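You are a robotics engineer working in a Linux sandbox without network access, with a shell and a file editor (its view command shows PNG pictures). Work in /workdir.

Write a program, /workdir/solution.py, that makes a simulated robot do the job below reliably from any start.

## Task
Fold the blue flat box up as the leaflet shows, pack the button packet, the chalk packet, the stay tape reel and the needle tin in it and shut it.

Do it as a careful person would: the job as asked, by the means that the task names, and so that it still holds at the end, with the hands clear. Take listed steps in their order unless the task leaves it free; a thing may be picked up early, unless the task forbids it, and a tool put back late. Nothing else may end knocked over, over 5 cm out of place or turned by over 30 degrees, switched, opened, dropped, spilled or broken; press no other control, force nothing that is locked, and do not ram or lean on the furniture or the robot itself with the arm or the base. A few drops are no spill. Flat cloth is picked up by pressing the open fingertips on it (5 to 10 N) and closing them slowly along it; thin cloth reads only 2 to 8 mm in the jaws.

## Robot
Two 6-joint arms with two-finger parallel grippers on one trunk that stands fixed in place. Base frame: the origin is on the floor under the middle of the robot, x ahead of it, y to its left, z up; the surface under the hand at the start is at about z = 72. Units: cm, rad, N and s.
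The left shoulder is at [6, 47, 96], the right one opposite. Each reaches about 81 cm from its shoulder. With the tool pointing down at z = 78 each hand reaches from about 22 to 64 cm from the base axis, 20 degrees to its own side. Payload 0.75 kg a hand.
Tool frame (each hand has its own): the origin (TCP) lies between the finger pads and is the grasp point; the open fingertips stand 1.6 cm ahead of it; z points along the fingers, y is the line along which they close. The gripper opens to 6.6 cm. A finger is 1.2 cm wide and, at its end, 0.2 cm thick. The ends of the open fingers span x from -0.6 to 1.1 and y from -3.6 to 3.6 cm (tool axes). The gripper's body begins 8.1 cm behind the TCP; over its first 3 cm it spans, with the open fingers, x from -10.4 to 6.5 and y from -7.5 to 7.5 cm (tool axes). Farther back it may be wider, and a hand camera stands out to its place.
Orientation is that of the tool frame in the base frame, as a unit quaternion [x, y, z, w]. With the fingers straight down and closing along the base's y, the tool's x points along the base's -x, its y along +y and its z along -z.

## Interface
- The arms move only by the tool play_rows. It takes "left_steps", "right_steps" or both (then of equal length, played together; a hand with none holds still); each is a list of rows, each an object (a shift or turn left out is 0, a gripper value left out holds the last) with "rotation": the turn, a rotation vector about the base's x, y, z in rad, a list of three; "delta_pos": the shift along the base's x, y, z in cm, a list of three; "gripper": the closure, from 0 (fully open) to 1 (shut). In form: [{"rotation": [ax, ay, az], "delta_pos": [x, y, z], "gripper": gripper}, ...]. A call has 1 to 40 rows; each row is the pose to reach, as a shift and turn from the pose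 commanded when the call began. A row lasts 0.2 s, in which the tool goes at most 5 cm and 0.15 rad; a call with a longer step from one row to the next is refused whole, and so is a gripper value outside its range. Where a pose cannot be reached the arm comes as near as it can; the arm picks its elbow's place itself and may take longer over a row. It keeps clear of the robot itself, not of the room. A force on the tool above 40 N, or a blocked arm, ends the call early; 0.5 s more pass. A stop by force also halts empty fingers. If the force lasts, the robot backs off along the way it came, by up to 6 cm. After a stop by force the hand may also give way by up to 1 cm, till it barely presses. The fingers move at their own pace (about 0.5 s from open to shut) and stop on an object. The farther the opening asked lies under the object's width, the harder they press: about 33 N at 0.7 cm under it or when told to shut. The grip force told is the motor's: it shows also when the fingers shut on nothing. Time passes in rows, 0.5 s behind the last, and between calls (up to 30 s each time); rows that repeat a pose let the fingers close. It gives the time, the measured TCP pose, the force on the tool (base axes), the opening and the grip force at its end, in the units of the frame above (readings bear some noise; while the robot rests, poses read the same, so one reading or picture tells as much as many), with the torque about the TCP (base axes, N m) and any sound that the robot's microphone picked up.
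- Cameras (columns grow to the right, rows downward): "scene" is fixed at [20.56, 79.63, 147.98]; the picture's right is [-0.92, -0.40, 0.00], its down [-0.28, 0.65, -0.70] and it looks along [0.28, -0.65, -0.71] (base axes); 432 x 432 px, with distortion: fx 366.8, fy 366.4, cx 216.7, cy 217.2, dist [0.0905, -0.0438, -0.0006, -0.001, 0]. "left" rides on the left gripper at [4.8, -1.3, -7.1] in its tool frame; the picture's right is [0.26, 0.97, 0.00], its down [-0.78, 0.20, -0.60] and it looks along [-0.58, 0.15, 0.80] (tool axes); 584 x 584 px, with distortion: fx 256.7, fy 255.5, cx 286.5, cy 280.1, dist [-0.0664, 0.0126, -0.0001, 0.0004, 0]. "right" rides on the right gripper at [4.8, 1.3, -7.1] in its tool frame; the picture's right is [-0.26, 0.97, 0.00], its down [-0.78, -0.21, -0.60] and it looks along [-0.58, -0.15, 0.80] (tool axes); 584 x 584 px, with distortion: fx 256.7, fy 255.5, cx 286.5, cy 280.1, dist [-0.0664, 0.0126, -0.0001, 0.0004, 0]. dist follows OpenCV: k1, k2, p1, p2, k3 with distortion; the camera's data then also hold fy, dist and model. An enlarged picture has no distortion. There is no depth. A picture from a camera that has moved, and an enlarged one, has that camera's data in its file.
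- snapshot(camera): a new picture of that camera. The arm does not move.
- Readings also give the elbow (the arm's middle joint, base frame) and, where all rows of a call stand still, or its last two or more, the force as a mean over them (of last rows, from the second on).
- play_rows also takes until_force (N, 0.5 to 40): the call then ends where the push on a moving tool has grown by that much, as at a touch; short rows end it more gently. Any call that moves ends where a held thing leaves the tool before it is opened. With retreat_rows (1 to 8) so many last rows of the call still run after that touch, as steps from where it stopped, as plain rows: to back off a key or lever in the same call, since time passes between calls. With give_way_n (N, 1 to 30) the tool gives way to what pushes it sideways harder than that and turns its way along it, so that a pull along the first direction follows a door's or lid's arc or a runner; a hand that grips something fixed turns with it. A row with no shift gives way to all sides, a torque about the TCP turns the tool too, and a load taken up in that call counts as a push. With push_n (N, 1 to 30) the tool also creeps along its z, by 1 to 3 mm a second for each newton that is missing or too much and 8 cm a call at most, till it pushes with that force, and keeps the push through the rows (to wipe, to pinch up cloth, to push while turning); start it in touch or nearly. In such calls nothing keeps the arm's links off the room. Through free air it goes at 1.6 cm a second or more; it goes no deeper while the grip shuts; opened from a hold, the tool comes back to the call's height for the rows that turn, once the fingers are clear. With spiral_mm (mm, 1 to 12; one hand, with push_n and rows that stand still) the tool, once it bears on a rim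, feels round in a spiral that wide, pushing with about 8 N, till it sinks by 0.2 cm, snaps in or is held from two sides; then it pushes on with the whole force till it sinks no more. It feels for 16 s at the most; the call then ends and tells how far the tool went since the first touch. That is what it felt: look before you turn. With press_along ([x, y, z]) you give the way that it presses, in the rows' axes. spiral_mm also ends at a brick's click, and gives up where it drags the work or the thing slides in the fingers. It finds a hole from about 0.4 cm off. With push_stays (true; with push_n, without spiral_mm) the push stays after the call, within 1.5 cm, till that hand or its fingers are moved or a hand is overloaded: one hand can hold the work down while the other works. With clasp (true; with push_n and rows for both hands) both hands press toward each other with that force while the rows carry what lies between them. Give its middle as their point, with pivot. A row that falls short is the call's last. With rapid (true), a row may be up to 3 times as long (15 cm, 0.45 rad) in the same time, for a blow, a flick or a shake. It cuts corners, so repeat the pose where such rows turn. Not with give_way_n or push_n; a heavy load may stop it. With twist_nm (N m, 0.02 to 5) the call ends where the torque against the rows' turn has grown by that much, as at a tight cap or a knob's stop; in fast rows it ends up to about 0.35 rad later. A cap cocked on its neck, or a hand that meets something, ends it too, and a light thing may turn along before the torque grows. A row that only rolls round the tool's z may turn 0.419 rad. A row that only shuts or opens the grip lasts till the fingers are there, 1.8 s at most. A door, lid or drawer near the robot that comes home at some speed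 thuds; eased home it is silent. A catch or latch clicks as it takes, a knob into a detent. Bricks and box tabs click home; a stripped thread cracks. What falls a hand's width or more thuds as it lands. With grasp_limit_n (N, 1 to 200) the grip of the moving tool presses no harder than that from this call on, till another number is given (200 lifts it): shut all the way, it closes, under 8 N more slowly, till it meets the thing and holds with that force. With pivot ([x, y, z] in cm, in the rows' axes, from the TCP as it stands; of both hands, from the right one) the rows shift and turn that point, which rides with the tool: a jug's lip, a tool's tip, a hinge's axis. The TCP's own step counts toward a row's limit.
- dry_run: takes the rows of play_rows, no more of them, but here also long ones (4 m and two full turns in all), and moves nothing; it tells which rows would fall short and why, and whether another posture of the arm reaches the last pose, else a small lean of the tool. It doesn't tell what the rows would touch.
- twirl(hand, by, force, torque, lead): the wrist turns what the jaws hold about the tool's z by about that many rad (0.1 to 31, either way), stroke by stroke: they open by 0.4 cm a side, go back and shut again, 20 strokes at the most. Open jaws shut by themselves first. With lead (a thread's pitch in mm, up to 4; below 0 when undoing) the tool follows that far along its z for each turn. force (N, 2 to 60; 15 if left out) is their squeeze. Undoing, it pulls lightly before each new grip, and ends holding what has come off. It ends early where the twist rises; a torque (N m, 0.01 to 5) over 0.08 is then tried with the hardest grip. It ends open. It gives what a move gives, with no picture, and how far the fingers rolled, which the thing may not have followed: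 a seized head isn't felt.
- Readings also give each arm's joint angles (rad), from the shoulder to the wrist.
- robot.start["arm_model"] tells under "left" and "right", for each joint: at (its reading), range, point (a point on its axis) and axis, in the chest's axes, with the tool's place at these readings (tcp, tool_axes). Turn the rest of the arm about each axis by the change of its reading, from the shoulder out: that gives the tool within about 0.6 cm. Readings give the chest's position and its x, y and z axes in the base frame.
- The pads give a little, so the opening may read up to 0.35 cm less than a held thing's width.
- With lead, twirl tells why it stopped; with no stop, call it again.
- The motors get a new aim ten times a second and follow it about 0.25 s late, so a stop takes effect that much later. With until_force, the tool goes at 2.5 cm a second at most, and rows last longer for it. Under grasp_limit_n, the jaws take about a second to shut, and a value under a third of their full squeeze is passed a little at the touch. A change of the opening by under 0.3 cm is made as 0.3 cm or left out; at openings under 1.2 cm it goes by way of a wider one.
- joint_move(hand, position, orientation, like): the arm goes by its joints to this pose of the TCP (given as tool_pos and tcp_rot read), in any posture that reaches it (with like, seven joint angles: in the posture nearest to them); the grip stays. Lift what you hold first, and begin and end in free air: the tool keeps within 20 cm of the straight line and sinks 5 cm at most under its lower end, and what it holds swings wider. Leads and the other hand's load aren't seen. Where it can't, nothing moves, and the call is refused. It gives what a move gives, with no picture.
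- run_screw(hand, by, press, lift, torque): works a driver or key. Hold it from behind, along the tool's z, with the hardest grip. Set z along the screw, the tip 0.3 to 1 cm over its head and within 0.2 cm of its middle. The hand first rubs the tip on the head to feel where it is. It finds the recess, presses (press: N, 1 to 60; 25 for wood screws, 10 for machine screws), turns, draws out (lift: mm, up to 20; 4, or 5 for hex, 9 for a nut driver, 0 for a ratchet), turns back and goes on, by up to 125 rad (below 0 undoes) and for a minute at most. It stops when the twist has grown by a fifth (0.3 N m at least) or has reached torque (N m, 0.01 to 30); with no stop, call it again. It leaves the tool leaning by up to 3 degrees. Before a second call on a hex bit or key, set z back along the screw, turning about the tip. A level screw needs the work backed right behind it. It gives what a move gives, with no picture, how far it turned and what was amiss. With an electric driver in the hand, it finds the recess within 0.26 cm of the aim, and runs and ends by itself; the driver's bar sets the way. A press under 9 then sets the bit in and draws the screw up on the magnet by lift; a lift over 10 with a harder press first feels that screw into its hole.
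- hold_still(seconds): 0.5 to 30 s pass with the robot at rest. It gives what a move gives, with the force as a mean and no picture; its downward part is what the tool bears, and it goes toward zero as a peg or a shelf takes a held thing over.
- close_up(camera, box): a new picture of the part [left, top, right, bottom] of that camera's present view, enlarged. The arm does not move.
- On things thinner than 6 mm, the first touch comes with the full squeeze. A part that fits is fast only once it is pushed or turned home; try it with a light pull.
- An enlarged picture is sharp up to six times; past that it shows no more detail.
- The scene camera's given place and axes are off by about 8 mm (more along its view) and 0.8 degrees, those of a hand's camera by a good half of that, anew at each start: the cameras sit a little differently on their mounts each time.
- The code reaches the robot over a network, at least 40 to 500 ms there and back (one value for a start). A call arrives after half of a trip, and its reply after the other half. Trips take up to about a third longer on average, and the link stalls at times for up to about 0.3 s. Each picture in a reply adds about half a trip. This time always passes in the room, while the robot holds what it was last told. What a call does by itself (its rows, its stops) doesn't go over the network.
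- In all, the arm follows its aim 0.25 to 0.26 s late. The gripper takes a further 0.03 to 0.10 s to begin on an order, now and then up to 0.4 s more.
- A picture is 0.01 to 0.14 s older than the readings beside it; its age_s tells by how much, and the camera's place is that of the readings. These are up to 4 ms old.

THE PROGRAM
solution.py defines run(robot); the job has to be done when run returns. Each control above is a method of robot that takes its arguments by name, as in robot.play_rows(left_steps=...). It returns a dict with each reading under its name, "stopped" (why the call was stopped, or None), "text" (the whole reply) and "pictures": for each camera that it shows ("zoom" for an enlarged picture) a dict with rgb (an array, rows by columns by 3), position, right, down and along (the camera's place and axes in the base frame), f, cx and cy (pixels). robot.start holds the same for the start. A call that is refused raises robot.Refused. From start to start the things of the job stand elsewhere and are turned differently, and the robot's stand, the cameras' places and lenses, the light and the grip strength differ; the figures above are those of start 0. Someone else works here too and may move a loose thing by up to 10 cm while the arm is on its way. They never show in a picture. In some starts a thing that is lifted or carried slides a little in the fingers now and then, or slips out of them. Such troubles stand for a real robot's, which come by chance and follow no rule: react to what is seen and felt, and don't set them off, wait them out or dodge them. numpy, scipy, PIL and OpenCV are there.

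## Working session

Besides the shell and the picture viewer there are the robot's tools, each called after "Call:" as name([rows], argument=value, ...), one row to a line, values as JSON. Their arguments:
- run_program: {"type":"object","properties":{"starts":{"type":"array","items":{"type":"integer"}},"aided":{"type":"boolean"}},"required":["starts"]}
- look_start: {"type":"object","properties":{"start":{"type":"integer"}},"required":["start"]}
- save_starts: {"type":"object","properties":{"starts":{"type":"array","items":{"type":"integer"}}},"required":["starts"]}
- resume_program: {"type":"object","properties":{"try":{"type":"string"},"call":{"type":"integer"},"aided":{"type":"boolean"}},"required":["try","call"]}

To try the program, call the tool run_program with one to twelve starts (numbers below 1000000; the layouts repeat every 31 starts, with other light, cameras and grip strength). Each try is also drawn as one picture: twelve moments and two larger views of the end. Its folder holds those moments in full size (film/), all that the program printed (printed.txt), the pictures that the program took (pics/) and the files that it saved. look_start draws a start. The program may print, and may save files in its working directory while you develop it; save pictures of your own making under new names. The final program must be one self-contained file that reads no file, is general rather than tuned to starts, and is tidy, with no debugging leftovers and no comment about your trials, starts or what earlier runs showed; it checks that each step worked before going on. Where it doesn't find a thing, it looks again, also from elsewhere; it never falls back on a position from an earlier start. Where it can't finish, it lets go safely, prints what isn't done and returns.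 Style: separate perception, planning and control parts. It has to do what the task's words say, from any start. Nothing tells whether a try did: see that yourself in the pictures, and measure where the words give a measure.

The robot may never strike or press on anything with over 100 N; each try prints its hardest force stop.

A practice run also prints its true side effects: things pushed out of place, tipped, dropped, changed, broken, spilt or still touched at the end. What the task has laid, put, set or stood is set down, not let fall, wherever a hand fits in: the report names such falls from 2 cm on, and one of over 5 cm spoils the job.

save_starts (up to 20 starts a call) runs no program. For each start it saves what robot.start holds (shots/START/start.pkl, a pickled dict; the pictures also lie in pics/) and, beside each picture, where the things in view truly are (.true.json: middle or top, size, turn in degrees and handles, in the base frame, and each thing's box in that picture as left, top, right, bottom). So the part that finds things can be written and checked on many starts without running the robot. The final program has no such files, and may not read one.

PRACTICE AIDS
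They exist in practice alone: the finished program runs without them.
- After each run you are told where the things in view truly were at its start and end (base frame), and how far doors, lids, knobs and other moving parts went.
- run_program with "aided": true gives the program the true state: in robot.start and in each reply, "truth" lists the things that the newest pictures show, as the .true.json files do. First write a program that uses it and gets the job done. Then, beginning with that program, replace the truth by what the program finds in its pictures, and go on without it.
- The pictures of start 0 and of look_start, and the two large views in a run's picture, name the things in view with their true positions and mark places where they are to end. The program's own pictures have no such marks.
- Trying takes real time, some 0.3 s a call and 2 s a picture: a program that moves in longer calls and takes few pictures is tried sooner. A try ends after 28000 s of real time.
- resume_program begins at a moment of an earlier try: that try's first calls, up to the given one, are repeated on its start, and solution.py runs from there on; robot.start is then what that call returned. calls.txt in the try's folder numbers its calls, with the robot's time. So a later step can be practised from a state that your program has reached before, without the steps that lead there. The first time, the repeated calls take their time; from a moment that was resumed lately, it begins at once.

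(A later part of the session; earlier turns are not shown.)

```bash
cd /workdir; ls; wc -l src/*.py dev/*.py; cat mk.py; cat dev/dev.py
```

```text
dev
mk.py
mk.sh
pics
runs
sheet.py
shots
solution.py
src
start0
tmp
   112 src/a_base.py
   136 src/b_carton.py
    93 src/c_robot.py
   166 src/d_vision.py
   137 src/e_tracker.py
   129 src/f_search.py
    51 src/g_table.py
   142 src/h_reach.py
   110 src/i_sites.py
   379 src/j_moves.py
   143 src/k_arm.py
   122 src/l_packing.py
   145 src/m_bench.py
   182 src/n_folder.py
   154 dev/common.py
   154 dev/common_old.py
   107 dev/dev.py
    10 dev/e1.py
    17 dev/e2.py
    25 dev/e3.py
    26 dev/e4.py
    25 dev/e5.py
    20 dev/e6.py
    18 dev/kin.py
    96 dev/lab.py
    14 dev/off.py
    29 dev/over.py
    13 dev/x.py
    25 dev/x1.py
  2780 total
#!/usr/bin/env python3
"""mk.py experiment.py [run checkpoint] : dev build.  mk.py final : tidy build"""
import sys,glob,zlib,base64,os
src=''.join(open(f).read() for f in sorted(glob.glob('/workdir/src/*.py')))
if sys.argv[1]!='final':
    src+=open('/workdir/dev/dev.py').read()+'\n'+''.join(open(f).read()+'\n' for f in sys.argv[1].split(','))
    if len(sys.argv)>2:
        r=(sys.argv[2].split('s')+['*'])[:2]; f=glob.glob(f'/workdir/runs/{int(r[0]):03d}_start{r[1]}/ck_{sys.argv[3]}_*.pk?')[0]; n=int(f[:-4].split('_')[-1])
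        src+=f"\nCK={base64.b64encode((zlib.compress(open(f,'rb').read()) if f[-1]=='l' else open(f,'rb').read()))!r}\nCKN={n}\n"; print('resume',f.split('/')[-2],n)
compile(src,'solution.py','exec'); open('/workdir/solution.py','w').write(src)


import sys, pickle, time, base64, zlib, traceback
np.set_printoptions(precision=2, suppress=True, linewidth=170)
LOG=open('log.txt','w'); TRUTH={}; FRESH=[]; NV=[0]
def log(*a):
    print(*a,file=LOG); LOG.flush()
def short(n): return n.replace('blue flat box','').strip() or 'box'
ABBR={n:''.join(w[0] for w in n.split()).upper() for n in FOLDS}; ABBR['lid']='LID'; ABBR['lid flap']='FLAP'
_call=Body.call; CALLS=[]
def _logged(self,control,**a):
    try: r=_call(self,control,**a)
    except Trouble as t: log('   REFUSED',str(t)[:100],{k:np.round(v,2) for k,v in a.items() if k in('position','like')},self.readings['left_joint angles']); raise
    CALLS.append((control,a,{k:v for k,v in r.items() if k not in('pictures','truth')}))
    if r.get('truth'):
        FRESH[:]=[short(t['name']) for t in r['truth']]
        for t in r['truth']: TRUTH[short(t['name'])]=t
    extra=[l[:130] for l in r['text'].split('\n') if not l.startswith(('left_','right_','chest','clock','left joints','right joints','stops so far')) and 'as much as was asked' not in l]
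    if control in('play_rows','joint_move','hold_still') and (extra or r['stopped']): log('   !',self.robot._n-1+OFFSET[0],control,r['stopped'] or '',[e for e in extra if not r['stopped'] or r['stopped'][:20] not in e])
    return r
Body.call=_logged
def fmt(angles): return ' '.join(f'{ABBR[n]}={v:.0f}' for n,v in angles.items() if abs(v)>1.5)
def truth_line():
    if 'box' not in TRUTH: return ''
    b=TRUTH['box']; return f"T({b['centre'][0]},{b['centre'][1]},{b['yaw']:.0f}{' tilt %d'%b['tilt'] if b['tilt'] else ''}) "+fmt({n:TRUTH[n]['now'] for n in FOLDS if n in FRESH and 'now' in TRUTH[n]})
def est(B,tag=''):
    c=B.carton; log(f"#{B.body.robot._n-1} {tag} E({c.pose.p[0]:.1f},{c.pose.p[1]:.1f},{c.pose.yaw:.1f}) {fmt(c.angles)} | {truth_line()}")
def state(B,arm,tag,frame,aim=None):
    p=frame.inverse()@arm.pose; s=''
    if aim is not None: s=f'err {frame.R.T@(arm.pose.p-aim.p)} {np.degrees(frame.R.T@rotvec_of(arm.pose.R@aim.R.T)).round(1)}'
    log(f"#{B.body.robot._n-1} {tag} tip {p([TIP_X,0,TIP_Z])} {s} F {(frame.R.T@arm.force).round(0)} w {arm.opening} g {B.body.readings[arm.hand+'_grip_force']:.0f} | {truth_line()}")
def draw(pic,cam,carton):
    im=pic.rgb.copy(); ch,pts,J,e=edge_evidence(pic,cam,carton,3)
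    for uv,m in zip(pic.project(pts,cam),e): cv2.circle(im,tuple(int(v) for v in uv*16),16,(255,255,0) if abs(m)<2.5 else (255,0,0),-1,cv2.LINE_AA,4)
    return im
def save(im,tag):
    NV[0]+=1; cv2.imwrite(f'v_{NV[0]:03d}_{tag}.jpg',im[...,::-1])
DRAW=False; VERB=0; LAST=[]
_conv=is_convincing
def is_convincing(tracker,pictures,folds):
    r=_conv(tracker,pictures,folds); LAST[:]=[len(pictures),rim_share(tracker,pictures)]
    if not r: log('   unsure',len(pictures),f'{LAST[1]:.2f}',{ABBR[n]:(round(tracker.carton.angles[n]),*map(int,tracker.agreement(pictures,fold=n))) for n in folds})
    if DRAW or not r:
        for p in pictures[-2 if len(pictures)==2 else -1:]: save(draw(p,tracker.camera(p)[0],tracker.carton),'fit')
    return r
_perform=Folder.perform; _glance=Bench.glance; _play=Arm.play; _easiest=easiest; EASE=[None]; NM=[0]; STOP=[None]
def easiest(*a):
    r=_easiest(*a); EASE[0]=(r[0],round(r[2],2)); return r
def diffs(B):
    c=B.carton; b=TRUTH.get('box'); o=[]
    for n in FOLDS:
        t=TRUTH[n].get('now') if n in TRUTH and n in FRESH else None
        if abs(c.angles[n])>2.5 or abs(t or 0)>2.5: o.append(f"{ABBR[n]}{c.angles[n]:.0f}"+(f"/{t:.0f}" if t is not None and abs(t-c.angles[n])>2.5 else '' if t is not None else '?'))
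    return f"({c.pose.p[0]:.1f},{c.pose.p[1]:.1f},{c.pose.yaw:.0f})"+(f"[{b['centre'][0]-c.pose.p[0]:.1f},{b['centre'][1]-c.pose.p[1]:.1f},{wrap_deg(b['yaw']-c.pose.yaw):.0f}] " if b else ' ')+' '.join(o)
class Halt(Exception): pass
def perform(B,move):
    if STOP[0] and STOP[0](B,move): raise Halt
    checkpoint(B,f'm{B.count:02d}',quiet=True); n=B.body.robot._n-1+OFFSET[0]; B.count+=1; NOTE[:]=[]
    try: _perform(B,move)
    finally: log(f"m{B.count-1:02d} #{n} {move.skill} {ABBR.get(move.name,'')}{'>(%.0f,%.0f,%.0f)'%(*move.goal.p[:2],move.goal.yaw) if move.goal else ''} {' '.join(NOTE)} v{LAST[0]}:{LAST[1]:.2f} {diffs(B)}")
LAST[:]=[0,0]; NOTE=[]
def glance(B,arm):
    NOTE.append(f'e{EASE[0]}'); p=B.carton.pose; r=_glance(B,arm); g=pose_gap(p,B.carton.pose)
    if not r or g>.15: NOTE.append(f'glance {g:.2f}' if r else 'MOVED')
    return r
def play(arm,poses,*a,**k):
    r=_play(arm,poses,*a,**k)
    if VERB: R=arm.tracker.carton.pose.R; P=arm.tracker.carton.pose.inverse()@arm.pose; log(f"  #{arm.body.robot._n-1+OFFSET[0]} {arm.hand[0]} {sys._getframe(1).f_code.co_name[:5]}/{sys._getframe(2).f_code.co_name[:5]} tip {P([TIP_X,0,TIP_Z])} el {np.degrees(np.arcsin(-arm.pose.R[2,2])):.0f} F {(R.T@arm.force).round()} M {(R.T@arm.torque).round(1)} w {arm.opening} | "+(truth_line() if VERB is True else ' '.join(f"{ABBR[n]}={TRUTH[n]['now']:.0f}" for n in FOLDS if ABBR[n] in VERB and n in FRESH)))
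    return r
Folder.perform=perform; Bench.glance=glance; Arm.play=play; Bench.count=0
def _mis(self,*a): NOTE.append('MISHAP:'+sys._getframe(1).f_code.co_name+'/'+sys._getframe(2).f_code.co_name)
Mishap.__init__=_mis
def peek(B,point,size=28,tag='peek'):
    w=B.first['scene']; cam=B.tracker.camera(w)[0]; uv=w.project(np.array(point,float),cam); h=size/2*w.focal[0]/np.linalg.norm(point-cam.p)
    c=np.clip(uv-h,0,w.size-1-2*h); r=B.body.call('close_up',camera='scene',box=[int(v) for v in(*c,*(c+2*h))]); save(r['pictures']['zoom']['rgb'],tag)
def handpic(B,arm,tag='hand'): save(B.body.call('snapshot',camera=arm.hand)['pictures'][arm.hand]['rgb'],tag)
def checkpoint(B,name,extra=None,quiet=False):
    B.body.call('hold_still',seconds=0.5); n=B.body.robot._n-1
    t=B.tracker; pose=lambda p:(p.p,p.R)
    d=dict(errors=t.errors,cov=t.cov,carton=(pose(t.carton.pose),t.carton.angles),truth=TRUTH,fresh=FRESH,room=B.room.__dict__,extra=extra,more=dict(count=B.count,tries=dict(B.tries),clicks=B.body.clicks,board=pose(B.board) if B.board else None),readings={k:v for k,v in B.body.readings.items() if k.startswith(('left_','right_'))},start=B.start)
    open(f'ck_{name}_{n+OFFSET[0]}.pkz','wb').write(zlib.compress(pickle.dumps(d)))
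    if not quiet: log('checkpoint',name,n+OFFSET[0])
OFFSET=[0]
class Shim:
    def __init__(s,robot,start): s.__dict__.update(_r=robot,start=start)
    def __getattr__(s,k): return getattr(s._r,k)
def begin(robot,cls=None):
    cls=cls or Folder
    if not globals().get('CK'):
        B=cls(robot); B.start={k:v for k,v in robot.start.items() if k!='truth'}
        B.start['pictures']={k:{**v,'rgb':np.zeros_like(v['rgb'])} for k,v in B.start['pictures'].items()}
        for t in robot.start.get('truth',[]): TRUTH[short(t['name'])]=t; FRESH.append(short(t['name']))
        return B
    d=pickle.loads(zlib.decompress(base64.b64decode(CK))); B=cls(Shim(robot,d['start'])); B.start=d['start']; B.body.readings.update(d['readings'])
    t=B.tracker; t.errors=d['errors']; t.cov=d['cov']; t.carton=Carton(Pose(*d['carton'][0]),d['carton'][1]); TRUTH.update(d['truth']); FRESH[:]=d['fresh']; B.room.__dict__.update(d['room']); B.extra=d['extra']
    m=d.get('more')
    if m: B.count=m['count']; B.tries=Counter(m['tries']); B.body.clicks=m['clicks']; B.board=Pose(*m['board']) if m['board'] else None
    OFFSET[0]=CKN-(robot._n-1)
    return B
def run(robot):
    t0=time.time(); B=begin(robot,globals().get('Job'))
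    try: experiment(B)
    except Halt: log('halt')
    except Trouble as t: log('TROUBLE',t)
    except Exception: log(traceback.format_exc())
    pickle.dump(CALLS,open('calls.pkl','wb'))
    log(f"end #{robot._n-1} clock {B.body.readings['clock']} real {time.time()-t0:.0f}")
```

```bash
cd /workdir; cat src/a_base.py src/b_carton.py src/c_robot.py
```

```text
import copy
from collections import Counter
from itertools import permutations

import cv2
import numpy as np
from scipy.spatial.transform import Rotation


class Trouble(Exception):
    """A step did not work out."""


# ---------------------------------------------------------------- geometry

EX, EY, EZ = np.eye(3)


def unit(v):
    v = np.asarray(v, float)
    return v / np.linalg.norm(v)


def turn(rotvec):
    return cv2.Rodrigues(np.asarray(rotvec, float))[0]


def turn_deg(axis, degrees):
    return turn(unit(axis) * np.radians(degrees))


def rotvec_of(matrix):
    return Rotation.from_matrix(matrix).as_rotvec()


def sind(degrees):
    return np.sin(np.radians(degrees))


def cosd(degrees):
    return np.cos(np.radians(degrees))


def wrap_deg(degrees):
    return (degrees + 180.0) % 360.0 - 180.0


def axes_from(z, y):
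    """The frame with this z whose y is as near as may be to the given one."""
    z = unit(z)
    y = unit(np.asarray(y, float) - z * np.dot(y, z))
    return np.column_stack([np.cross(y, z), y, z])


class Pose:
    """A rigid placement: position p and axes R."""

    def __init__(self, p=(0, 0, 0), R=None):
        self.p = np.array(p, float)
        self.R = np.eye(3) if R is None else np.array(R, float)

    def __matmul__(self, other):
        return Pose(self.p + self.R @ other.p, self.R @ other.R)

    def __call__(self, points):
        return np.asarray(points, float) @ self.R.T + self.p

    def inverse(self):
        return Pose(-self.R.T @ self.p, self.R.T)

    def shifted(self, shift):
        return Pose(self.p + shift, self.R)

    def toward(self, other, share):
        spin = turn(share * rotvec_of(other.R @ self.R.T))
        return Pose(self.p + share * (other.p - self.p), spin @ self.R)

    @property
    def yaw(self):
        return np.degrees(np.arctan2(self.R[1, 0], self.R[0, 0]))

    @staticmethod
    def about(point, rotvec):
        R = turn(rotvec)
        return Pose(point - R @ point, R)


def anticlockwise(polygon):
    polygon = np.array(polygon, float)
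    return polygon if cv2.contourArea(np.float32(polygon), True) > 0 else polygon[::-1]


def inside_polygon(points, polygon):
    """Which of the 2D points lie in the convex, counter-clockwise polygon, as depth inside it."""
    along = np.roll(polygon, -1, 0) - polygon
    inward = np.column_stack([-along[:, 1], along[:, 0]]) / np.linalg.norm(along, axis=1)[:, None]
    return (points @ inward.T - (polygon * inward).sum(1)).min(1)


def pose_gap(a, b):
    """Distance in cm, with a degree of turn counting as a millimetre."""
    return float(np.hypot(np.linalg.norm(a.p - b.p), 0.1 * np.degrees(np.linalg.norm(rotvec_of(a.R @ b.R.T)))))


def densified(poses, step, turn_step=None):
    """The way through the poses, less the first, in steps of at most so many cm and a matching turn."""
    path = []
    for a, b in zip(poses, poses[1:]):
        angle = np.linalg.norm(rotvec_of(a.R @ b.R.T))
        count = int(max(np.linalg.norm(b.p - a.p) / step, angle / (turn_step or min(0.12, 0.12 * step)))) + 1
        path += [a.toward(b, share) for share in np.arange(1, count + 1) / count]
    return path


# ---------------------------------------------------------------- the carton's design

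TABLE_Z = 72.0
CARD = 0.3


class Panel:
    """One stiff piece of the blank, in the blank's flat coordinates (x across, y toward the lid)."""

    def __init__(self, parent, hinge, out, outline):
        self.parent = parent
        self.hinge = np.array([*hinge, 0.0])
        self.out = np.array([*out, 0.0])
        self.axis = np.cross(self.out, EZ)
        self.outline = anticlockwise(outline)
        self.length = float((self.outline @ self.out[:2]).max() - self.hinge @ self.out)


def mirrored(points, sign):
    return [(sign * x, y) for x, y in points]


def both_halves(points):
    return list(points) + mirrored(points, -1)[::-1]


def design_panels():
    panels = {
        "floor": Panel(None, (0, 0), (0, 1), both_halves([(9.15, -7.4), (9.15, 7.4)])),
        "front wall": Panel("floor", (0, -7.4), (0, -1), both_halves([(9.2, -12.1), (9.2, -7.4)])),
        "wall top": Panel("front wall", (0, -12.1), (0, -1), both_halves([(8.8, -12.8), (8.8, -12.1)])),
        "inner wall": Panel("wall top", (0, -12.8), (0, -1), both_halves([(8.55, -17.27), (8.83, -12.8)])),
        "back wall": Panel("floor", (0, 7.4), (0, 1), both_halves([(9.15, 7.4), (9.15, 12.1)])),
        "lid": Panel("back wall", (0, 12.1), (0, 1), both_halves([(8.75, 12.1), (8.75, 25.85)])),
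        "lid flap": Panel("lid", (0, 25.85), (0, 1), both_halves([(8.2, 25.85), (7.15, 29.85)])),
    }
    for name, s in (("left", -1), ("right", 1)):
        panels[name + " side"] = Panel("floor", (s * 9.15, 0), (s, 0), mirrored(
            [(9.15, -7.05), (13.85, -7.05), (13.85, 7.05), (9.15, 7.05)], s))
        panels[name + " front ear"] = Panel(name + " side", (s * 11.55, -7.05), (0, -1), mirrored(
            [(9.45, -7.05), (9.45, -13.05), (12.7, -13.05), (13.7, -11.0), (13.7, -7.05)], s))
        panels[name + " back ear"] = Panel(name + " side", (s * 11.55, 7.05), (0, 1), mirrored(
            [(9.5, 7.05), (13.7, 7.05), (13.7, 10.5), (12.7, 12.45), (9.5, 12.45)], s))
        panels[name + " lid wing"] = Panel("lid", (s * 8.7, 20.3), (s, 0), mirrored(
            [(8.7, 12.7), (9.4, 12.8), (10.2, 13.3), (11.0, 14.2), (11.8, 15.4), (12.6, 17.0),
             (12.6, 23.7), (8.7, 25.2)], s))
    return panels


PANELS = design_panels()
FOLDS = [name for name in PANELS if name != "floor"]
TAB_SPAN = (3.2, 6.85)
SLOTS = [np.array(mirrored([(3.2, -6.95), (6.85, -6.95), (6.85, -6.5), (3.2, -6.5)], s)) for s in (-1, 1)]


def lineage(name):
    """The creases between the floor and this panel."""
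    return [] if name == "floor" else lineage(PANELS[name].parent) + [name]


SIDES, EARS, WINGS = ([name for name in FOLDS if name.endswith(kind)] for kind in ("side", "ear", "wing"))
LOCKED = {name: 90.0 for name in lineage("inner wall") + SIDES + [ear for ear in EARS if "front" in ear]}


def is_rolled(carton):
    """The front wall stays upright only when its inner wall is rolled down over the ears."""
    return carton.angles["front wall"] > 79


def hinge_frame(name, along=0.0):
    """In flat coordinates: origin on the crease, x out over the panel, z out of its inner face."""
    panel = PANELS[name]
    return Pose(panel.hinge + along * panel.axis, np.column_stack([panel.out, -panel.axis, EZ]))


class Carton:
    """Where the carton is (pose of its floor's mid-plane) and how far each crease is folded."""

    def __init__(self, pose, angles=None):
        self.pose = pose
        self.angles = {name: 0.0 for name in FOLDS}
        self.angles.update(angles or {})

    @staticmethod
    def on_table(x, y, yaw, angles=None):
        return Carton(Pose([x, y, TABLE_Z + CARD / 2], turn_deg(EZ, yaw)), angles)

    def changed(self, angles=None, pose=None):
        return Carton(pose or self.pose, {**self.angles, **(angles or {})})

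    def placements(self):
        """For each panel, the pose that takes its flat coordinates to the base frame."""
        placed = {"floor": self.pose}
        for name in FOLDS:
            panel = PANELS[name]
            placed[name] = placed[panel.parent] @ Pose.about(panel.hinge, panel.axis * np.radians(self.angles[name]))
        return placed

    def crease(self, name, along=0.0):
        """The crease's frame in the base frame, as it rides on the parent panel."""
        return self.placements()[PANELS[name].parent] @ hinge_frame(name, along)

    def corners(self):
        placed = self.placements()
        return {name: placed[name](np.pad(PANELS[name].outline, ((0, 0), (0, 1)))) for name in PANELS}


# ---------------------------------------------------------------- the things to be packed

ITEM_HEIGHT = 1.7


class Item:
    """A thing to pack: its size, the range of its tints, and where it lies (pose of the middle of its foot)."""

    def __init__(self, name, length, width, green, yellow):
        self.name, self.length, self.width, self.green, self.yellow = name, length, width, green, yellow
        self.is_round, self.pose, self.place = length == width, None, None

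    def outline(self, count=40):
        """Points round the rim, and the outward direction at each."""
        if self.is_round:
            normals = spin(2, np.arange(count) * 2 * np.pi / count)[..., 0]
            return normals * self.width / 2, normals
        normals = np.repeat([EX, EY, -EX, -EY], count // 4, axis=0)
        along = np.cross(EZ, normals) * np.tile(np.linspace(-0.85, 0.85, count // 4), 4)[:, None]
        return (normals + along) * [self.length / 2, self.width / 2, 0], normals


def wanted_items():
    return [Item("button packet", 5.2, 3.8, (-3.0, -0.42), (-0.5, 3.0)),
            Item("needle tin", 4.1, 4.1, (0.2, 3.0), (-0.6, 0.6)),
            Item("chalk packet", 4.8, 4.2, (-0.3, 0.12), (0.2, 3.0)),
            Item("stay tape reel", 4.4, 4.4, (-0.2, 0.1), (-0.3, 0.25))]


# ---------------------------------------------------------------- the robot's design

JOINTS = [0, 1, 3, 4, 5, 6]
JOINT_STIFFNESS = np.array([45.0, 265.0, 227.0, 30.0, 45.0, 10.0])
ROW_SHIFT, ROW_TURN = 4.8, 0.145
FULL_OPENING = 6.6
TIP_X, TIP_Z = 0.3, 1.6
FINGER_SECTIONS = [(TIP_Z, -0.2, 0.8, 0.2), (-2.5, -1.1, 1.9, 1.7), (-6.6, -1.8, 3.2, 3.3)]


def finger_corners(opening, side):
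    """Corners of one wedge-shaped finger in the tool frame, from the tip back."""
    return np.array([[x, side * (opening / 2 + out), z] for z, low, high, thick in FINGER_SECTIONS
                     for x, out in ((high, 0), (low, 0), (low, thick), (high, thick))])


def spin(axis, angles):
    """Turns about the y (1) or z (2) axis for an array of angles."""
    a, b = (axis + 1) % 3, (axis + 2) % 3
    R = np.zeros(np.shape(angles) + (3, 3))
    R[..., axis, axis] = 1
    R[..., a, a] = R[..., b, b] = np.cos(angles)
    R[..., b, a] = np.sin(angles)
    R[..., a, b] = -R[..., b, a]
    return R


class Linkage:
    """An arm with a swivel, two pitch joints and a roll-pitch-roll wrist."""

    def __init__(self, model, chest):
        points, at = np.array(model["point"])[JOINTS], np.array(model["at"])[JOINTS]
        self.low, self.high = np.array(model["range"])[JOINTS].T
        self.sense = np.sign(model["axis"][0][2])
        self.shoulder = points[1] + chest
        self.upper = (spin(2, self.sense * at[0]) @ spin(1, at[1])).T @ (points[2] - points[1]) * [1, 0, 1]
        self.fore = np.linalg.norm(points[4] - points[2])
        self.hand = np.linalg.norm(model["tcp"] - points[4])

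    def chain(self, q):
        """The tool's pose, with a point on each joint's axis and that axis."""
        R, point, points, axes = np.eye(3), self.shoulder, [], []
        links = [0 * EZ, self.upper, self.fore * EZ, 0 * EZ, 0 * EZ, self.hand * EZ]
        for angle, axis, link in zip(q, self.sense * np.outer([1, 0, 0, 1, 0, 1], EZ) + np.outer(
                [0, 1, 1, 0, 1, 0], EY), links):
            points.append(point)
            axes.append(R @ axis)
            R = R @ turn(axis * angle)
            point = point + R @ link
        return Pose(point, R), np.array(points), np.array(axes)

    def tool(self, q):
        return self.chain(q)[0]

    def solve(self, p, R):
        """Joint angles for arrays of poses (elbow up, wrist bent forward) and the spare reach in cm."""
        span = p - self.hand * R[..., 2] - self.shoulder
        far, upper = np.linalg.norm(span, axis=-1), np.linalg.norm(self.upper)
        bearing = np.arctan2(span[..., 1], span[..., 0])
        slope = np.arctan2(np.hypot(span[..., 0], span[..., 1]), span[..., 2])
        rise = np.arccos(np.clip((upper ** 2 + far ** 2 - self.fore ** 2) / (2 * upper * far), -1, 1))
        fall = np.arccos(np.clip((self.fore ** 2 + far ** 2 - upper ** 2) / (2 * self.fore * far), -1, 1))
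        pitch = slope - rise - np.arctan2(self.upper[0], self.upper[2])
        M = np.swapaxes(spin(2, bearing) @ spin(1, slope + fall), -1, -2) @ R
        q = np.stack([self.sense * bearing, pitch, slope + fall - pitch,
                      self.sense * np.arctan2(M[..., 1, 2], M[..., 0, 2]),
                      np.arccos(np.clip(M[..., 2, 2], -1, 1)),
                      self.sense * np.arctan2(M[..., 2, 1], -M[..., 2, 0])], -1)
        return q, upper + self.fore - far

    @staticmethod
    def flipped(q):
        """The other wrist posture for the same pose."""
        q = q * [1, 1, 1, 1, -1, 1] + [0, 0, 0, np.pi, 0, np.pi]
        return (q + np.pi) % (2 * np.pi) - np.pi

    def nearest(self, q, like):
        """Of the postures equal to q, the one nearest to like; rolls may come out past their limits."""
        options = [like + (option - like + np.pi) % (2 * np.pi) - np.pi for option in (q, self.flipped(q))]
        first = np.abs(options[0] - like).sum(-1) <= np.abs(options[1] - like).sum(-1)
        return np.where(first[..., None], *options)

    def track(self, p, R, start):
        """Joint angles along paths (second last axis of p), carried on from the start posture."""
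        q, spare = self.solve(p, R)
        for step in range(q.shape[-2]):
            q[..., step, :] = start = self.nearest(q[..., step, :], start)
        return q, spare

    def slack(self, q):
        return np.minimum(q - self.low, self.high - q).min(-1)
```

```bash
cd /workdir; cat src/d_vision.py src/e_tracker.py src/g_table.py
```

```text
# ---------------------------------------------------------------- perception: pictures and edges

def disc(radius):
    return cv2.getStructuringElement(cv2.MORPH_ELLIPSE, (2 * radius + 1, 2 * radius + 1))


def sample(image, pixels, outside=0.0):
    pixels = np.float32(np.clip(pixels, -1e4, 1e4))
    return cv2.remap(image, pixels[..., 0], pixels[..., 1], cv2.INTER_LINEAR, borderValue=outside)


class Picture:
    """A camera picture with its lens, and maps of what is card and what is robot."""

    def __init__(self, camera, data, joints=None):
        self.camera, self.joints, self.rgb = camera, joints, data["rgb"]
        self.pose = Pose(data["position"], axes_from(data["along"], data["down"]))
        self.focal = np.array([data["f"], data.get("fy", data["f"])])
        self.centre = np.array([data["cx"], data["cy"]])
        self.dist = np.array(data.get("dist", np.zeros(5)), float)
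        self.size = np.array(self.rgb.shape[1::-1])
        self.smooth = cv2.GaussianBlur(np.float32(self.rgb), (0, 0), 0.8)
        red, green, blue = cv2.split(self.smooth)
        self.blue = blue - (red + green) / 2
        self.card = np.float32((blue > 1.04 * green + 1) & (blue + 6 > np.interp(blue, [170, 235], [1.4, 1.15]) * (red + 6)))
        self.edgeless = cv2.erode(np.maximum(self.card, self.smooth.max(-1) < 28), disc(3))
        self.chroma = self.smooth.max(-1) - self.smooth.min(-1)
        self.hidden = self.fingers = np.zeros_like(self.blue)
        grey = np.uint8((self.smooth.max(-1) < 115) & (self.chroma < 0.14 * self.smooth.max(-1) + 6))
        self.hide(cv2.morphologyEx(grey, cv2.MORPH_OPEN, disc(5)), 3)

    def hide(self, mask, margin):
        self.hidden = np.maximum(self.hidden, cv2.dilate(mask, disc(margin)))

    def hide_fingers(self, mount, opening, margin):
        mask = np.zeros(self.blue.shape, np.uint8)
        for side in (-1, 1):
            corners = finger_corners(opening, side)
            edges = np.linspace(corners[:-4], corners[4:], 6).reshape(-1, 3)
            edges = edges[mount.inverse()(edges)[:, 2] > 1.0]
            outline = np.vstack([self.project(edges, mount), [self.centre + [400 * side, 400]]])
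            cv2.fillConvexPoly(mask, cv2.convexHull(np.int32(outline)), 1)
        self.fingers = np.float32(mask)
        self.hide(mask, margin)

    def project(self, points, pose):
        """Pixels of points; far outside the picture for what is not ahead of the lens."""
        local = pose.inverse()(points)
        flat = local[..., :2] / np.maximum(local[..., 2:], 1e-3)
        r2 = np.minimum((flat ** 2).sum(-1, keepdims=True), 4.0)
        return flat * (1 + self.dist[0] * r2 + self.dist[1] * r2 ** 2) * self.focal + self.centre

    def slopes(self, points, pose):
        """Pixel change per cm of the points' motion."""
        pixels = self.project(points, pose)
        return np.stack([self.project(points + 0.01 * e, pose) - pixels for e in np.eye(3)], -1) * 100

    def rays(self, pixels, pose):
        bent = (np.asarray(pixels, float) - self.centre) / self.focal
        flat = bent
        for _ in range(8):
            r2 = (flat ** 2).sum(-1, keepdims=True)
            flat = bent / (1 + self.dist[0] * r2 + self.dist[1] * r2 ** 2)
        return np.concatenate([flat, np.ones_like(r2)], -1) @ pose.R.T

    def in_view(self, pixels, margin=0):
        return ((pixels >= margin) & (pixels < self.size - 1 - margin)).all(-1)


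def design_rim(spacing=0.45):
    """Points along all panel edges: panel, place, outward direction and the panel across a crease."""
    names, rim = list(PANELS), []
    for name, panel in PANELS.items():
        joined = [other for other in names if PANELS[other].parent == name or panel.parent == other]
        holes = [anticlockwise(slot)[::-1] for slot in SLOTS] if name == "floor" else []
        for outline in [panel.outline] + holes:
            for a, b in zip(outline, np.roll(outline, -1, 0)):
                count = int(np.linalg.norm(b - a) / spacing)
                outward = unit([b[1] - a[1], a[0] - b[0]])
                for share in (np.arange(count) + 0.5) / max(count, 1):
                    point = a + share * (b - a)
                    if name == "inner wall" and outward[1] < -0.9 and TAB_SPAN[0] < abs(point[0]) < TAB_SPAN[1]:
                        continue
                    across = [other for other in joined
                              if inside_polygon((point + 0.05 * outward)[None], PANELS[other].outline)[0] > 0]
                    rim.append((names.index(name), [*point, 0], [*outward, 0], names.index((across + [name])[0])))
    return [np.array(column) for column in zip(*rim)]


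RIM_PANEL, RIM_POINT, RIM_OUTWARD, RIM_ACROSS = design_rim()
RIM_MOVED_BY = np.array([[fold in lineage(name) for fold in FOLDS] for name in PANELS])[RIM_PANEL]


def visible_rim(carton, eye):
    """The rim points at which a blue face ends as seen from the eye: indices, places, outward steps, normals."""
    placed = list(carton.placements().values())
    R, p = np.array([q.R for q in placed]), np.array([q.p for q in placed])
    facing = np.sign(((eye - p) * R[:, :, 2]).sum(1))
    normal = R[RIM_PANEL, :, 2] * facing[RIM_PANEL, None]
    points = np.einsum("nij,nj->ni", R[RIM_PANEL], RIM_POINT) + p[RIM_PANEL] + normal * CARD / 2
    outward = np.einsum("nij,nj->ni", R[RIM_PANEL], RIM_OUTWARD)
    sight = eye - points
    keep = (RIM_ACROSS == RIM_PANEL) | (facing[RIM_ACROSS] != facing[RIM_PANEL])
    keep &= (sight * normal).sum(1) > 0.12 * np.linalg.norm(sight, axis=1)
    for index, (panel, pose) in enumerate(zip(PANELS.values(), placed)):
        start, way = pose.inverse()(points), sight @ pose.R
        share = (facing[index] * CARD / 2 - start[:, 2]) / np.where(np.abs(way[:, 2]) < 1e-6, 1e-6, way[:, 2])
        hit = start[:, :2] + share[:, None] * way[:, :2]
        blocks = (share * np.linalg.norm(sight, axis=1) > 0.25) & (share < 1) & (RIM_PANEL != index)
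        keep &= ~(blocks & (inside_polygon(hit, panel.outline) > -0.15))
    chosen = np.flatnonzero(keep)
    return chosen, points[chosen], outward[chosen], normal[chosen]


def find_edges(picture, pixels, normals, reach):
    """How far along each normal the blue really ends (nan where no clear edge lies within reach)."""
    steps = np.arange(-reach - 3.0, reach + 3.5)
    line = pixels[:, None] + steps[None, :, None] * normals[:, None]
    blue, card, hidden = sample(picture.blue, line), sample(picture.card, line), sample(picture.hidden, line, 1.0)
    drop = blue[:, 1:-3] - blue[:, 3:-1]
    level = np.maximum(np.maximum(blue[:, :-4], blue[:, 1:-3]), 12.0)
    clear = (drop > 0.25 * level) & (np.maximum(card[:, :-4], card[:, 1:-3]) > 0.5)
    clear &= np.maximum(hidden[:, :-4], hidden[:, 4:]) < 0.1
    peak = clear[:, 1:-1] & (drop[:, 1:-1] >= drop[:, :-2]) & (drop[:, 1:-1] > drop[:, 2:])
    places = steps[3:-3]
    best = np.where(peak, np.abs(places), np.inf).argmin(1)
    rows = np.arange(len(pixels))
    before, top, after = drop[rows, best], drop[rows, best + 1], drop[rows, best + 2]
    fine = 0.5 * (before - after) / np.minimum(before - 2 * top + after, -1e-3)
    return np.where(peak[rows, best], places[best] + fine, np.nan)


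def edge_evidence(picture, camera, carton, reach):
    """Rim points in open view: indices, places, pixel change per cm of their motion, pixel misses."""
    chosen, points, outward, faces = visible_rim(carton, camera.p)
    pixels = picture.project(points, camera)
    seen = picture.in_view(pixels, 4) & (sample(picture.hidden, pixels[None], 1.0)[0] < 0.1)
    chosen, points, outward, faces, pixels = (a[seen] for a in (chosen, points, outward, faces, pixels))
    if len(chosen) == 0:
        return chosen, points, points, np.zeros(0)
    slopes = picture.slopes(points, camera)
    along = np.einsum("nij,nj->ni", slopes, np.cross(faces, outward))
    normals = along[:, ::-1] * [1, -1] / (np.linalg.norm(along, axis=1, keepdims=True) + 1e-9)
    normals *= np.sign((np.einsum("nij,nj->ni", slopes, outward) * normals).sum(1))[:, None]
    return chosen, points, np.einsum("ni,nij->nj", normals, slopes), find_edges(picture, pixels, normals, reach)


def find_fingertips(pictures, mount):
    """Tool points and pixels of the open fingers' foremost corners, from pictures with changing backdrops."""
    chroma = np.median([picture.chroma for picture in pictures], 0)
    found = []
    for side in (-1, 1):
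        corners = finger_corners(FULL_OPENING, side)
        apex, low, back = pictures[0].project(corners[[0, 1, 7]], mount)
        ahead = unit(unit(apex - low) + unit(apex - back))
        left, top = np.int32(apex) - 45
        window = chroma[top:top + 90, left:left + 90]
        grey = np.uint8(window < np.percentile(window, [5, 75]).mean())
        _, labels, stats, _ = cv2.connectedComponentsWithStats(grey)
        pixels = np.argwhere(labels == 1 + stats[1:, cv2.CC_STAT_AREA].argmax())[:, ::-1] + [left, top]
        foremost = pixels[np.argsort(pixels @ ahead)[-3:]].mean(0) + 1.2 * ahead
        if np.linalg.norm(foremost - apex) < 38:
            found.append((corners[0], foremost))
    return found


# ---------------------------------------------------------------- perception: calibration and tracking

BLOCK = {"left": slice(0, 12), "right": slice(12, 24), "scene": slice(24, 30)}
PLACE, ANGLES, UNKNOWNS = slice(30, 36), slice(36, 36 + len(FOLDS)), 36 + len(FOLDS)
HAND_SPREAD = [*np.radians([0.6, 0.6, 0.8, 2.0, 2.0, 3.0]), 0.45, 0.45, 0.45, *np.radians([0.4] * 3)]
SCENE_SPREAD = [1.0, 1.0, 1.0, *np.radians([0.8] * 3)]
SHAKE_SPREAD = np.array([0.05, 0.05, 0.05, *np.radians([0.1] * 3)])


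class Tracker:
    """One joint estimate of the arms' joint offsets, the cameras' mounts and the carton's state."""

    def __init__(self, linkages, mounts):
        self.linkages, self.mounts = linkages, mounts
        self.errors = np.zeros(30)
        self.carton = Carton.on_table(0, 0, 0)
        self.cov = np.diag(np.square([*HAND_SPREAD, *HAND_SPREAD, *SCENE_SPREAD, 3, 3, 0.1, 1e-3, 1e-3, 0.1,
                                      *[2e-3] * len(FOLDS)]))

    def adopt(self, other):
        self.errors, self.carton, self.cov = other.errors, other.carton, other.cov

    def offsets(self, hand):
        return self.errors[BLOCK[hand]][:6]

    def mount(self, hand):
        error = self.errors[BLOCK[hand]]
        return Pose(self.mounts[hand].p + error[6:9], turn(error[9:]) @ self.mounts[hand].R)

    def camera(self, picture):
        """Where the picture was really taken, and how that pose moves with the calibration."""
        error = self.errors[BLOCK[picture.camera]]
        if picture.camera == "scene":
            return Pose(picture.pose.p + error[:3], turn(error[3:]) @ picture.pose.R), np.eye(6)
        linkage = self.linkages[picture.camera]
        tool, points, axes = linkage.chain(picture.joints + error[:6])
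        told = linkage.tool(picture.joints).inverse() @ picture.pose
        pose = tool @ Pose(told.p + error[6:9], turn(error[9:]) @ told.R)
        by_joints = np.vstack([np.cross(axes, pose.p - points).T, axes.T])
        return pose, np.hstack([by_joints, np.kron(np.eye(2), tool.R)])

    def expecting(self, carton, shift, yaw, folds):
        """A copy that takes the carton to be like this, give or take cm, degrees and degrees for the named folds."""
        spread = np.zeros(UNKNOWNS)
        spread[PLACE] = shift, shift, 0, 0, 0, np.radians(yaw)
        spread[ANGLES] = np.radians([folds.get(name, 0.0) for name in FOLDS])
        other = copy.copy(self)
        other.carton, other.cov = carton, self.cov + np.diag(spread ** 2)
        if is_rolled(carton):
            fixed = [ANGLES.start + FOLDS.index(name) for name in LOCKED]
            other.carton = carton.changed(LOCKED)
            other.cov[fixed] = other.cov[:, fixed] = 0.0
            other.cov[fixed, fixed] = np.radians(0.3) ** 2
        return other

    def doubt(self, name):
        return np.degrees(np.sqrt(np.diag(self.cov)[ANGLES][FOLDS.index(name)]))

    def apply(self, errors, carton, change):
        self.errors = errors + change[:30]
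        pose = Pose(carton.pose.p + change[PLACE][:3], turn(change[PLACE][3:]) @ carton.pose.R)
        angles = {name: carton.angles[name] + step for name, step in zip(FOLDS, np.degrees(change[ANGLES]))}
        self.carton = Carton(pose, angles)

    def edge_rows(self, picture, shake, reach):
        """Linear equations from one picture: by the unknowns, by its own shake, and the misses."""
        camera, by_errors = self.camera(picture)
        camera = Pose(camera.p + shake[:3], turn(shake[3:]) @ camera.R)
        chosen, points, slopes, misses = edge_evidence(picture, camera, self.carton, reach)
        found = np.isfinite(misses)
        chosen, points, slopes, misses = chosen[found], points[found], slopes[found], misses[found]
        by_camera = -np.hstack([slopes, np.cross(points - camera.p, slopes)])
        rows = np.zeros((len(misses), UNKNOWNS))
        rows[:, BLOCK[picture.camera]] = by_camera @ by_errors
        rows[:, PLACE] = np.hstack([slopes, np.cross(points - self.carton.pose.p, slopes)])
        placed = self.carton.placements()
        hinges = np.array([placed[name](PANELS[name].hinge) for name in FOLDS])
        axes = np.array([placed[name].R @ PANELS[name].axis for name in FOLDS])
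        swing = np.cross(axes, points[:, None] - hinges)
        rows[:, ANGLES] = np.einsum("nfi,ni->nf", swing, slopes) * RIM_MOVED_BY[chosen]
        return rows, by_camera, misses

    def fit(self, pictures, reaches, guess=None):
        """Correct everything by the carton's edges, seeking them within ever fewer pixels."""
        errors, carton, prior = self.errors, self.carton, np.linalg.inv(self.cov)
        state = np.zeros(UNKNOWNS + 6 * len(pictures))
        if guess is not None:
            state[PLACE] = np.r_[guess.pose.p - carton.pose.p, rotvec_of(guess.pose.R @ carton.pose.R.T)]
            state[ANGLES] = np.radians([guess.angles[name] - carton.angles[name] for name in FOLDS])
        stiffness = np.diag(np.r_[np.zeros(UNKNOWNS), np.tile(SHAKE_SPREAD ** -2, len(pictures))])
        stiffness[:UNKNOWNS, :UNKNOWNS] = prior
        for reach in reaches:
            self.apply(errors, carton, state)
            blocks, misses = [], []
            for index, picture in enumerate(pictures):
                own = slice(UNKNOWNS + 6 * index, UNKNOWNS + 6 * index + 6)
                rows, by_camera, miss = self.edge_rows(picture, state[own], reach)
                blocks.append(np.pad(rows, ((0, 0), (0, 6 * len(pictures)))))
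                blocks[-1][:, own] = by_camera
                misses.append(miss)
            rows, misses, step = np.vstack(blocks), np.concatenate(misses), np.zeros(len(state))
            for _ in range(4):
                weights = 1 / (1 + ((misses - rows @ step) / (0.3 * reach)) ** 2) / (1.0 + 0.4 * reach) ** 2
                information = stiffness + rows.T @ (rows * weights[:, None])
                step = np.linalg.solve(information, rows.T @ (weights * misses) - stiffness @ state)
            state = state + step
        self.apply(errors, carton, state)
        self.cov = np.linalg.inv(information)[:UNKNOWNS, :UNKNOWNS]

    def fit_fingertips(self, hand, pictures):
        """Correct a hand camera's mount by where it shows the fingertips."""
        for point, pixel in find_fingertips(pictures, self.mount(hand)):
            mount = self.mount(hand)
            slopes = pictures[0].slopes(point[None], mount)[0]
            rows = np.zeros((2, UNKNOWNS))
            rows[:, BLOCK[hand]][:, 6:] = -np.hstack([slopes, np.cross(point - mount.p, slopes)])
            gain = self.cov @ rows.T @ np.linalg.inv(rows @ self.cov @ rows.T + 1.2 ** 2 * np.eye(2))
            self.apply(self.errors, self.carton, gain @ (pixel - pictures[0].project(point, mount)))
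            self.cov = self.cov - gain @ rows @ self.cov

    def agreement(self, pictures, carton=None, fold=None, lenient=False):
        """How many rim points (of those that a fold moves) lie on an edge, and how many should show.

        A lenient count does not miss them where blue lies on blue or in deep shade.
        """
        hits = total = 0
        for picture in pictures:
            camera = self.camera(picture)[0]
            chosen, points, _, misses = edge_evidence(picture, camera, carton or self.carton, 3)
            found = np.abs(misses) < 2.5
            counted = RIM_MOVED_BY[chosen, FOLDS.index(fold)] if fold else np.ones(len(chosen), bool)
            if lenient and len(chosen):
                counted &= found | (sample(picture.edgeless, picture.project(points, camera)[None])[0] < 0.5)
            hits, total = hits + (found & counted).sum(), total + counted.sum()
        return hits, total


# ---------------------------------------------------------------- perception: the free table

def tints(rgb):
    """Colour without brightness: green against red, and yellow against blue."""
    red, green, blue = np.log(np.moveaxis(np.float32(rgb), -1, 0) + 8)
    return np.stack([green - red, (red + green) / 2 - blue], -1)


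def covered_cells(outlines):
    mask = np.zeros(GRID_X.shape, np.uint8)
    for outline in outlines:
        cv2.fillConvexPoly(mask, cv2.convexHull(np.int32((outline[:, :2] - GRID_ORIGIN) / CELL * 16)), 1, shift=4)
    return mask


def bare_table(tracker, pictures):
    """The grid cells at which some picture shows the green that the table has round the carton."""
    under = covered_cells(tracker.carton.corners().values())
    around = cv2.dilate(under, disc(14)) > cv2.dilate(under, disc(3))
    bare = np.zeros(GRID_X.shape, bool)
    for picture in pictures:
        tint = seen_from_above(picture, tracker.camera(picture)[0], tints(picture.smooth))
        greenish = around & (tint[..., 0] > 0.12)
        if greenish.sum() > 100:
            table = np.median(tint[greenish], 0)
            along, across = tint @ unit(table), tint @ unit([-table[1], table[0]])
            bare |= (along > 0.35 * np.linalg.norm(table)) & (np.abs(across) < 0.6 * along)
    return cv2.morphologyEx(cv2.morphologyEx(np.uint8(bare), cv2.MORPH_CLOSE, disc(1)), cv2.MORPH_OPEN, disc(3))


BOARD_SIDE, BOARD_Z = 17.0, TABLE_Z + 0.8


def rectangle(length, width):
    return np.array([(1, -1, 0), (1, 1, 0), (-1, 1, 0), (-1, -1, 0)]) * [length / 2, width / 2, 0]


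def find_board(tracker, pictures, bare):
    """The pose of the wooden board, a square of warm colour with bare table round it; None if there is none."""
    warm = seen = 0.0
    for picture in pictures:
        camera, tint = tracker.camera(picture)[0], tints(picture.smooth)
        wood = (tint[..., 0] < 0.0) & (tint[..., 1] > 0.2)
        warm += seen_from_above(picture, camera, np.float32(wood * (1 - picture.hidden)), BOARD_Z)
        seen += seen_from_above(picture, camera, np.float32(1 - picture.hidden), BOARD_Z)
    enclosed = cv2.morphologyEx(bare, cv2.MORPH_CLOSE, disc(28))
    votes = warm / (seen + 0.5) * enclosed - 0.5 * bare
    score, yaw, place = shape_matches(votes, [rectangle(BOARD_SIDE, BOARD_SIDE)], np.arange(0, 90, 4.0))[0]
    return Pose([*place, BOARD_Z], turn_deg(EZ, yaw)) if score > 0.2 else None
```

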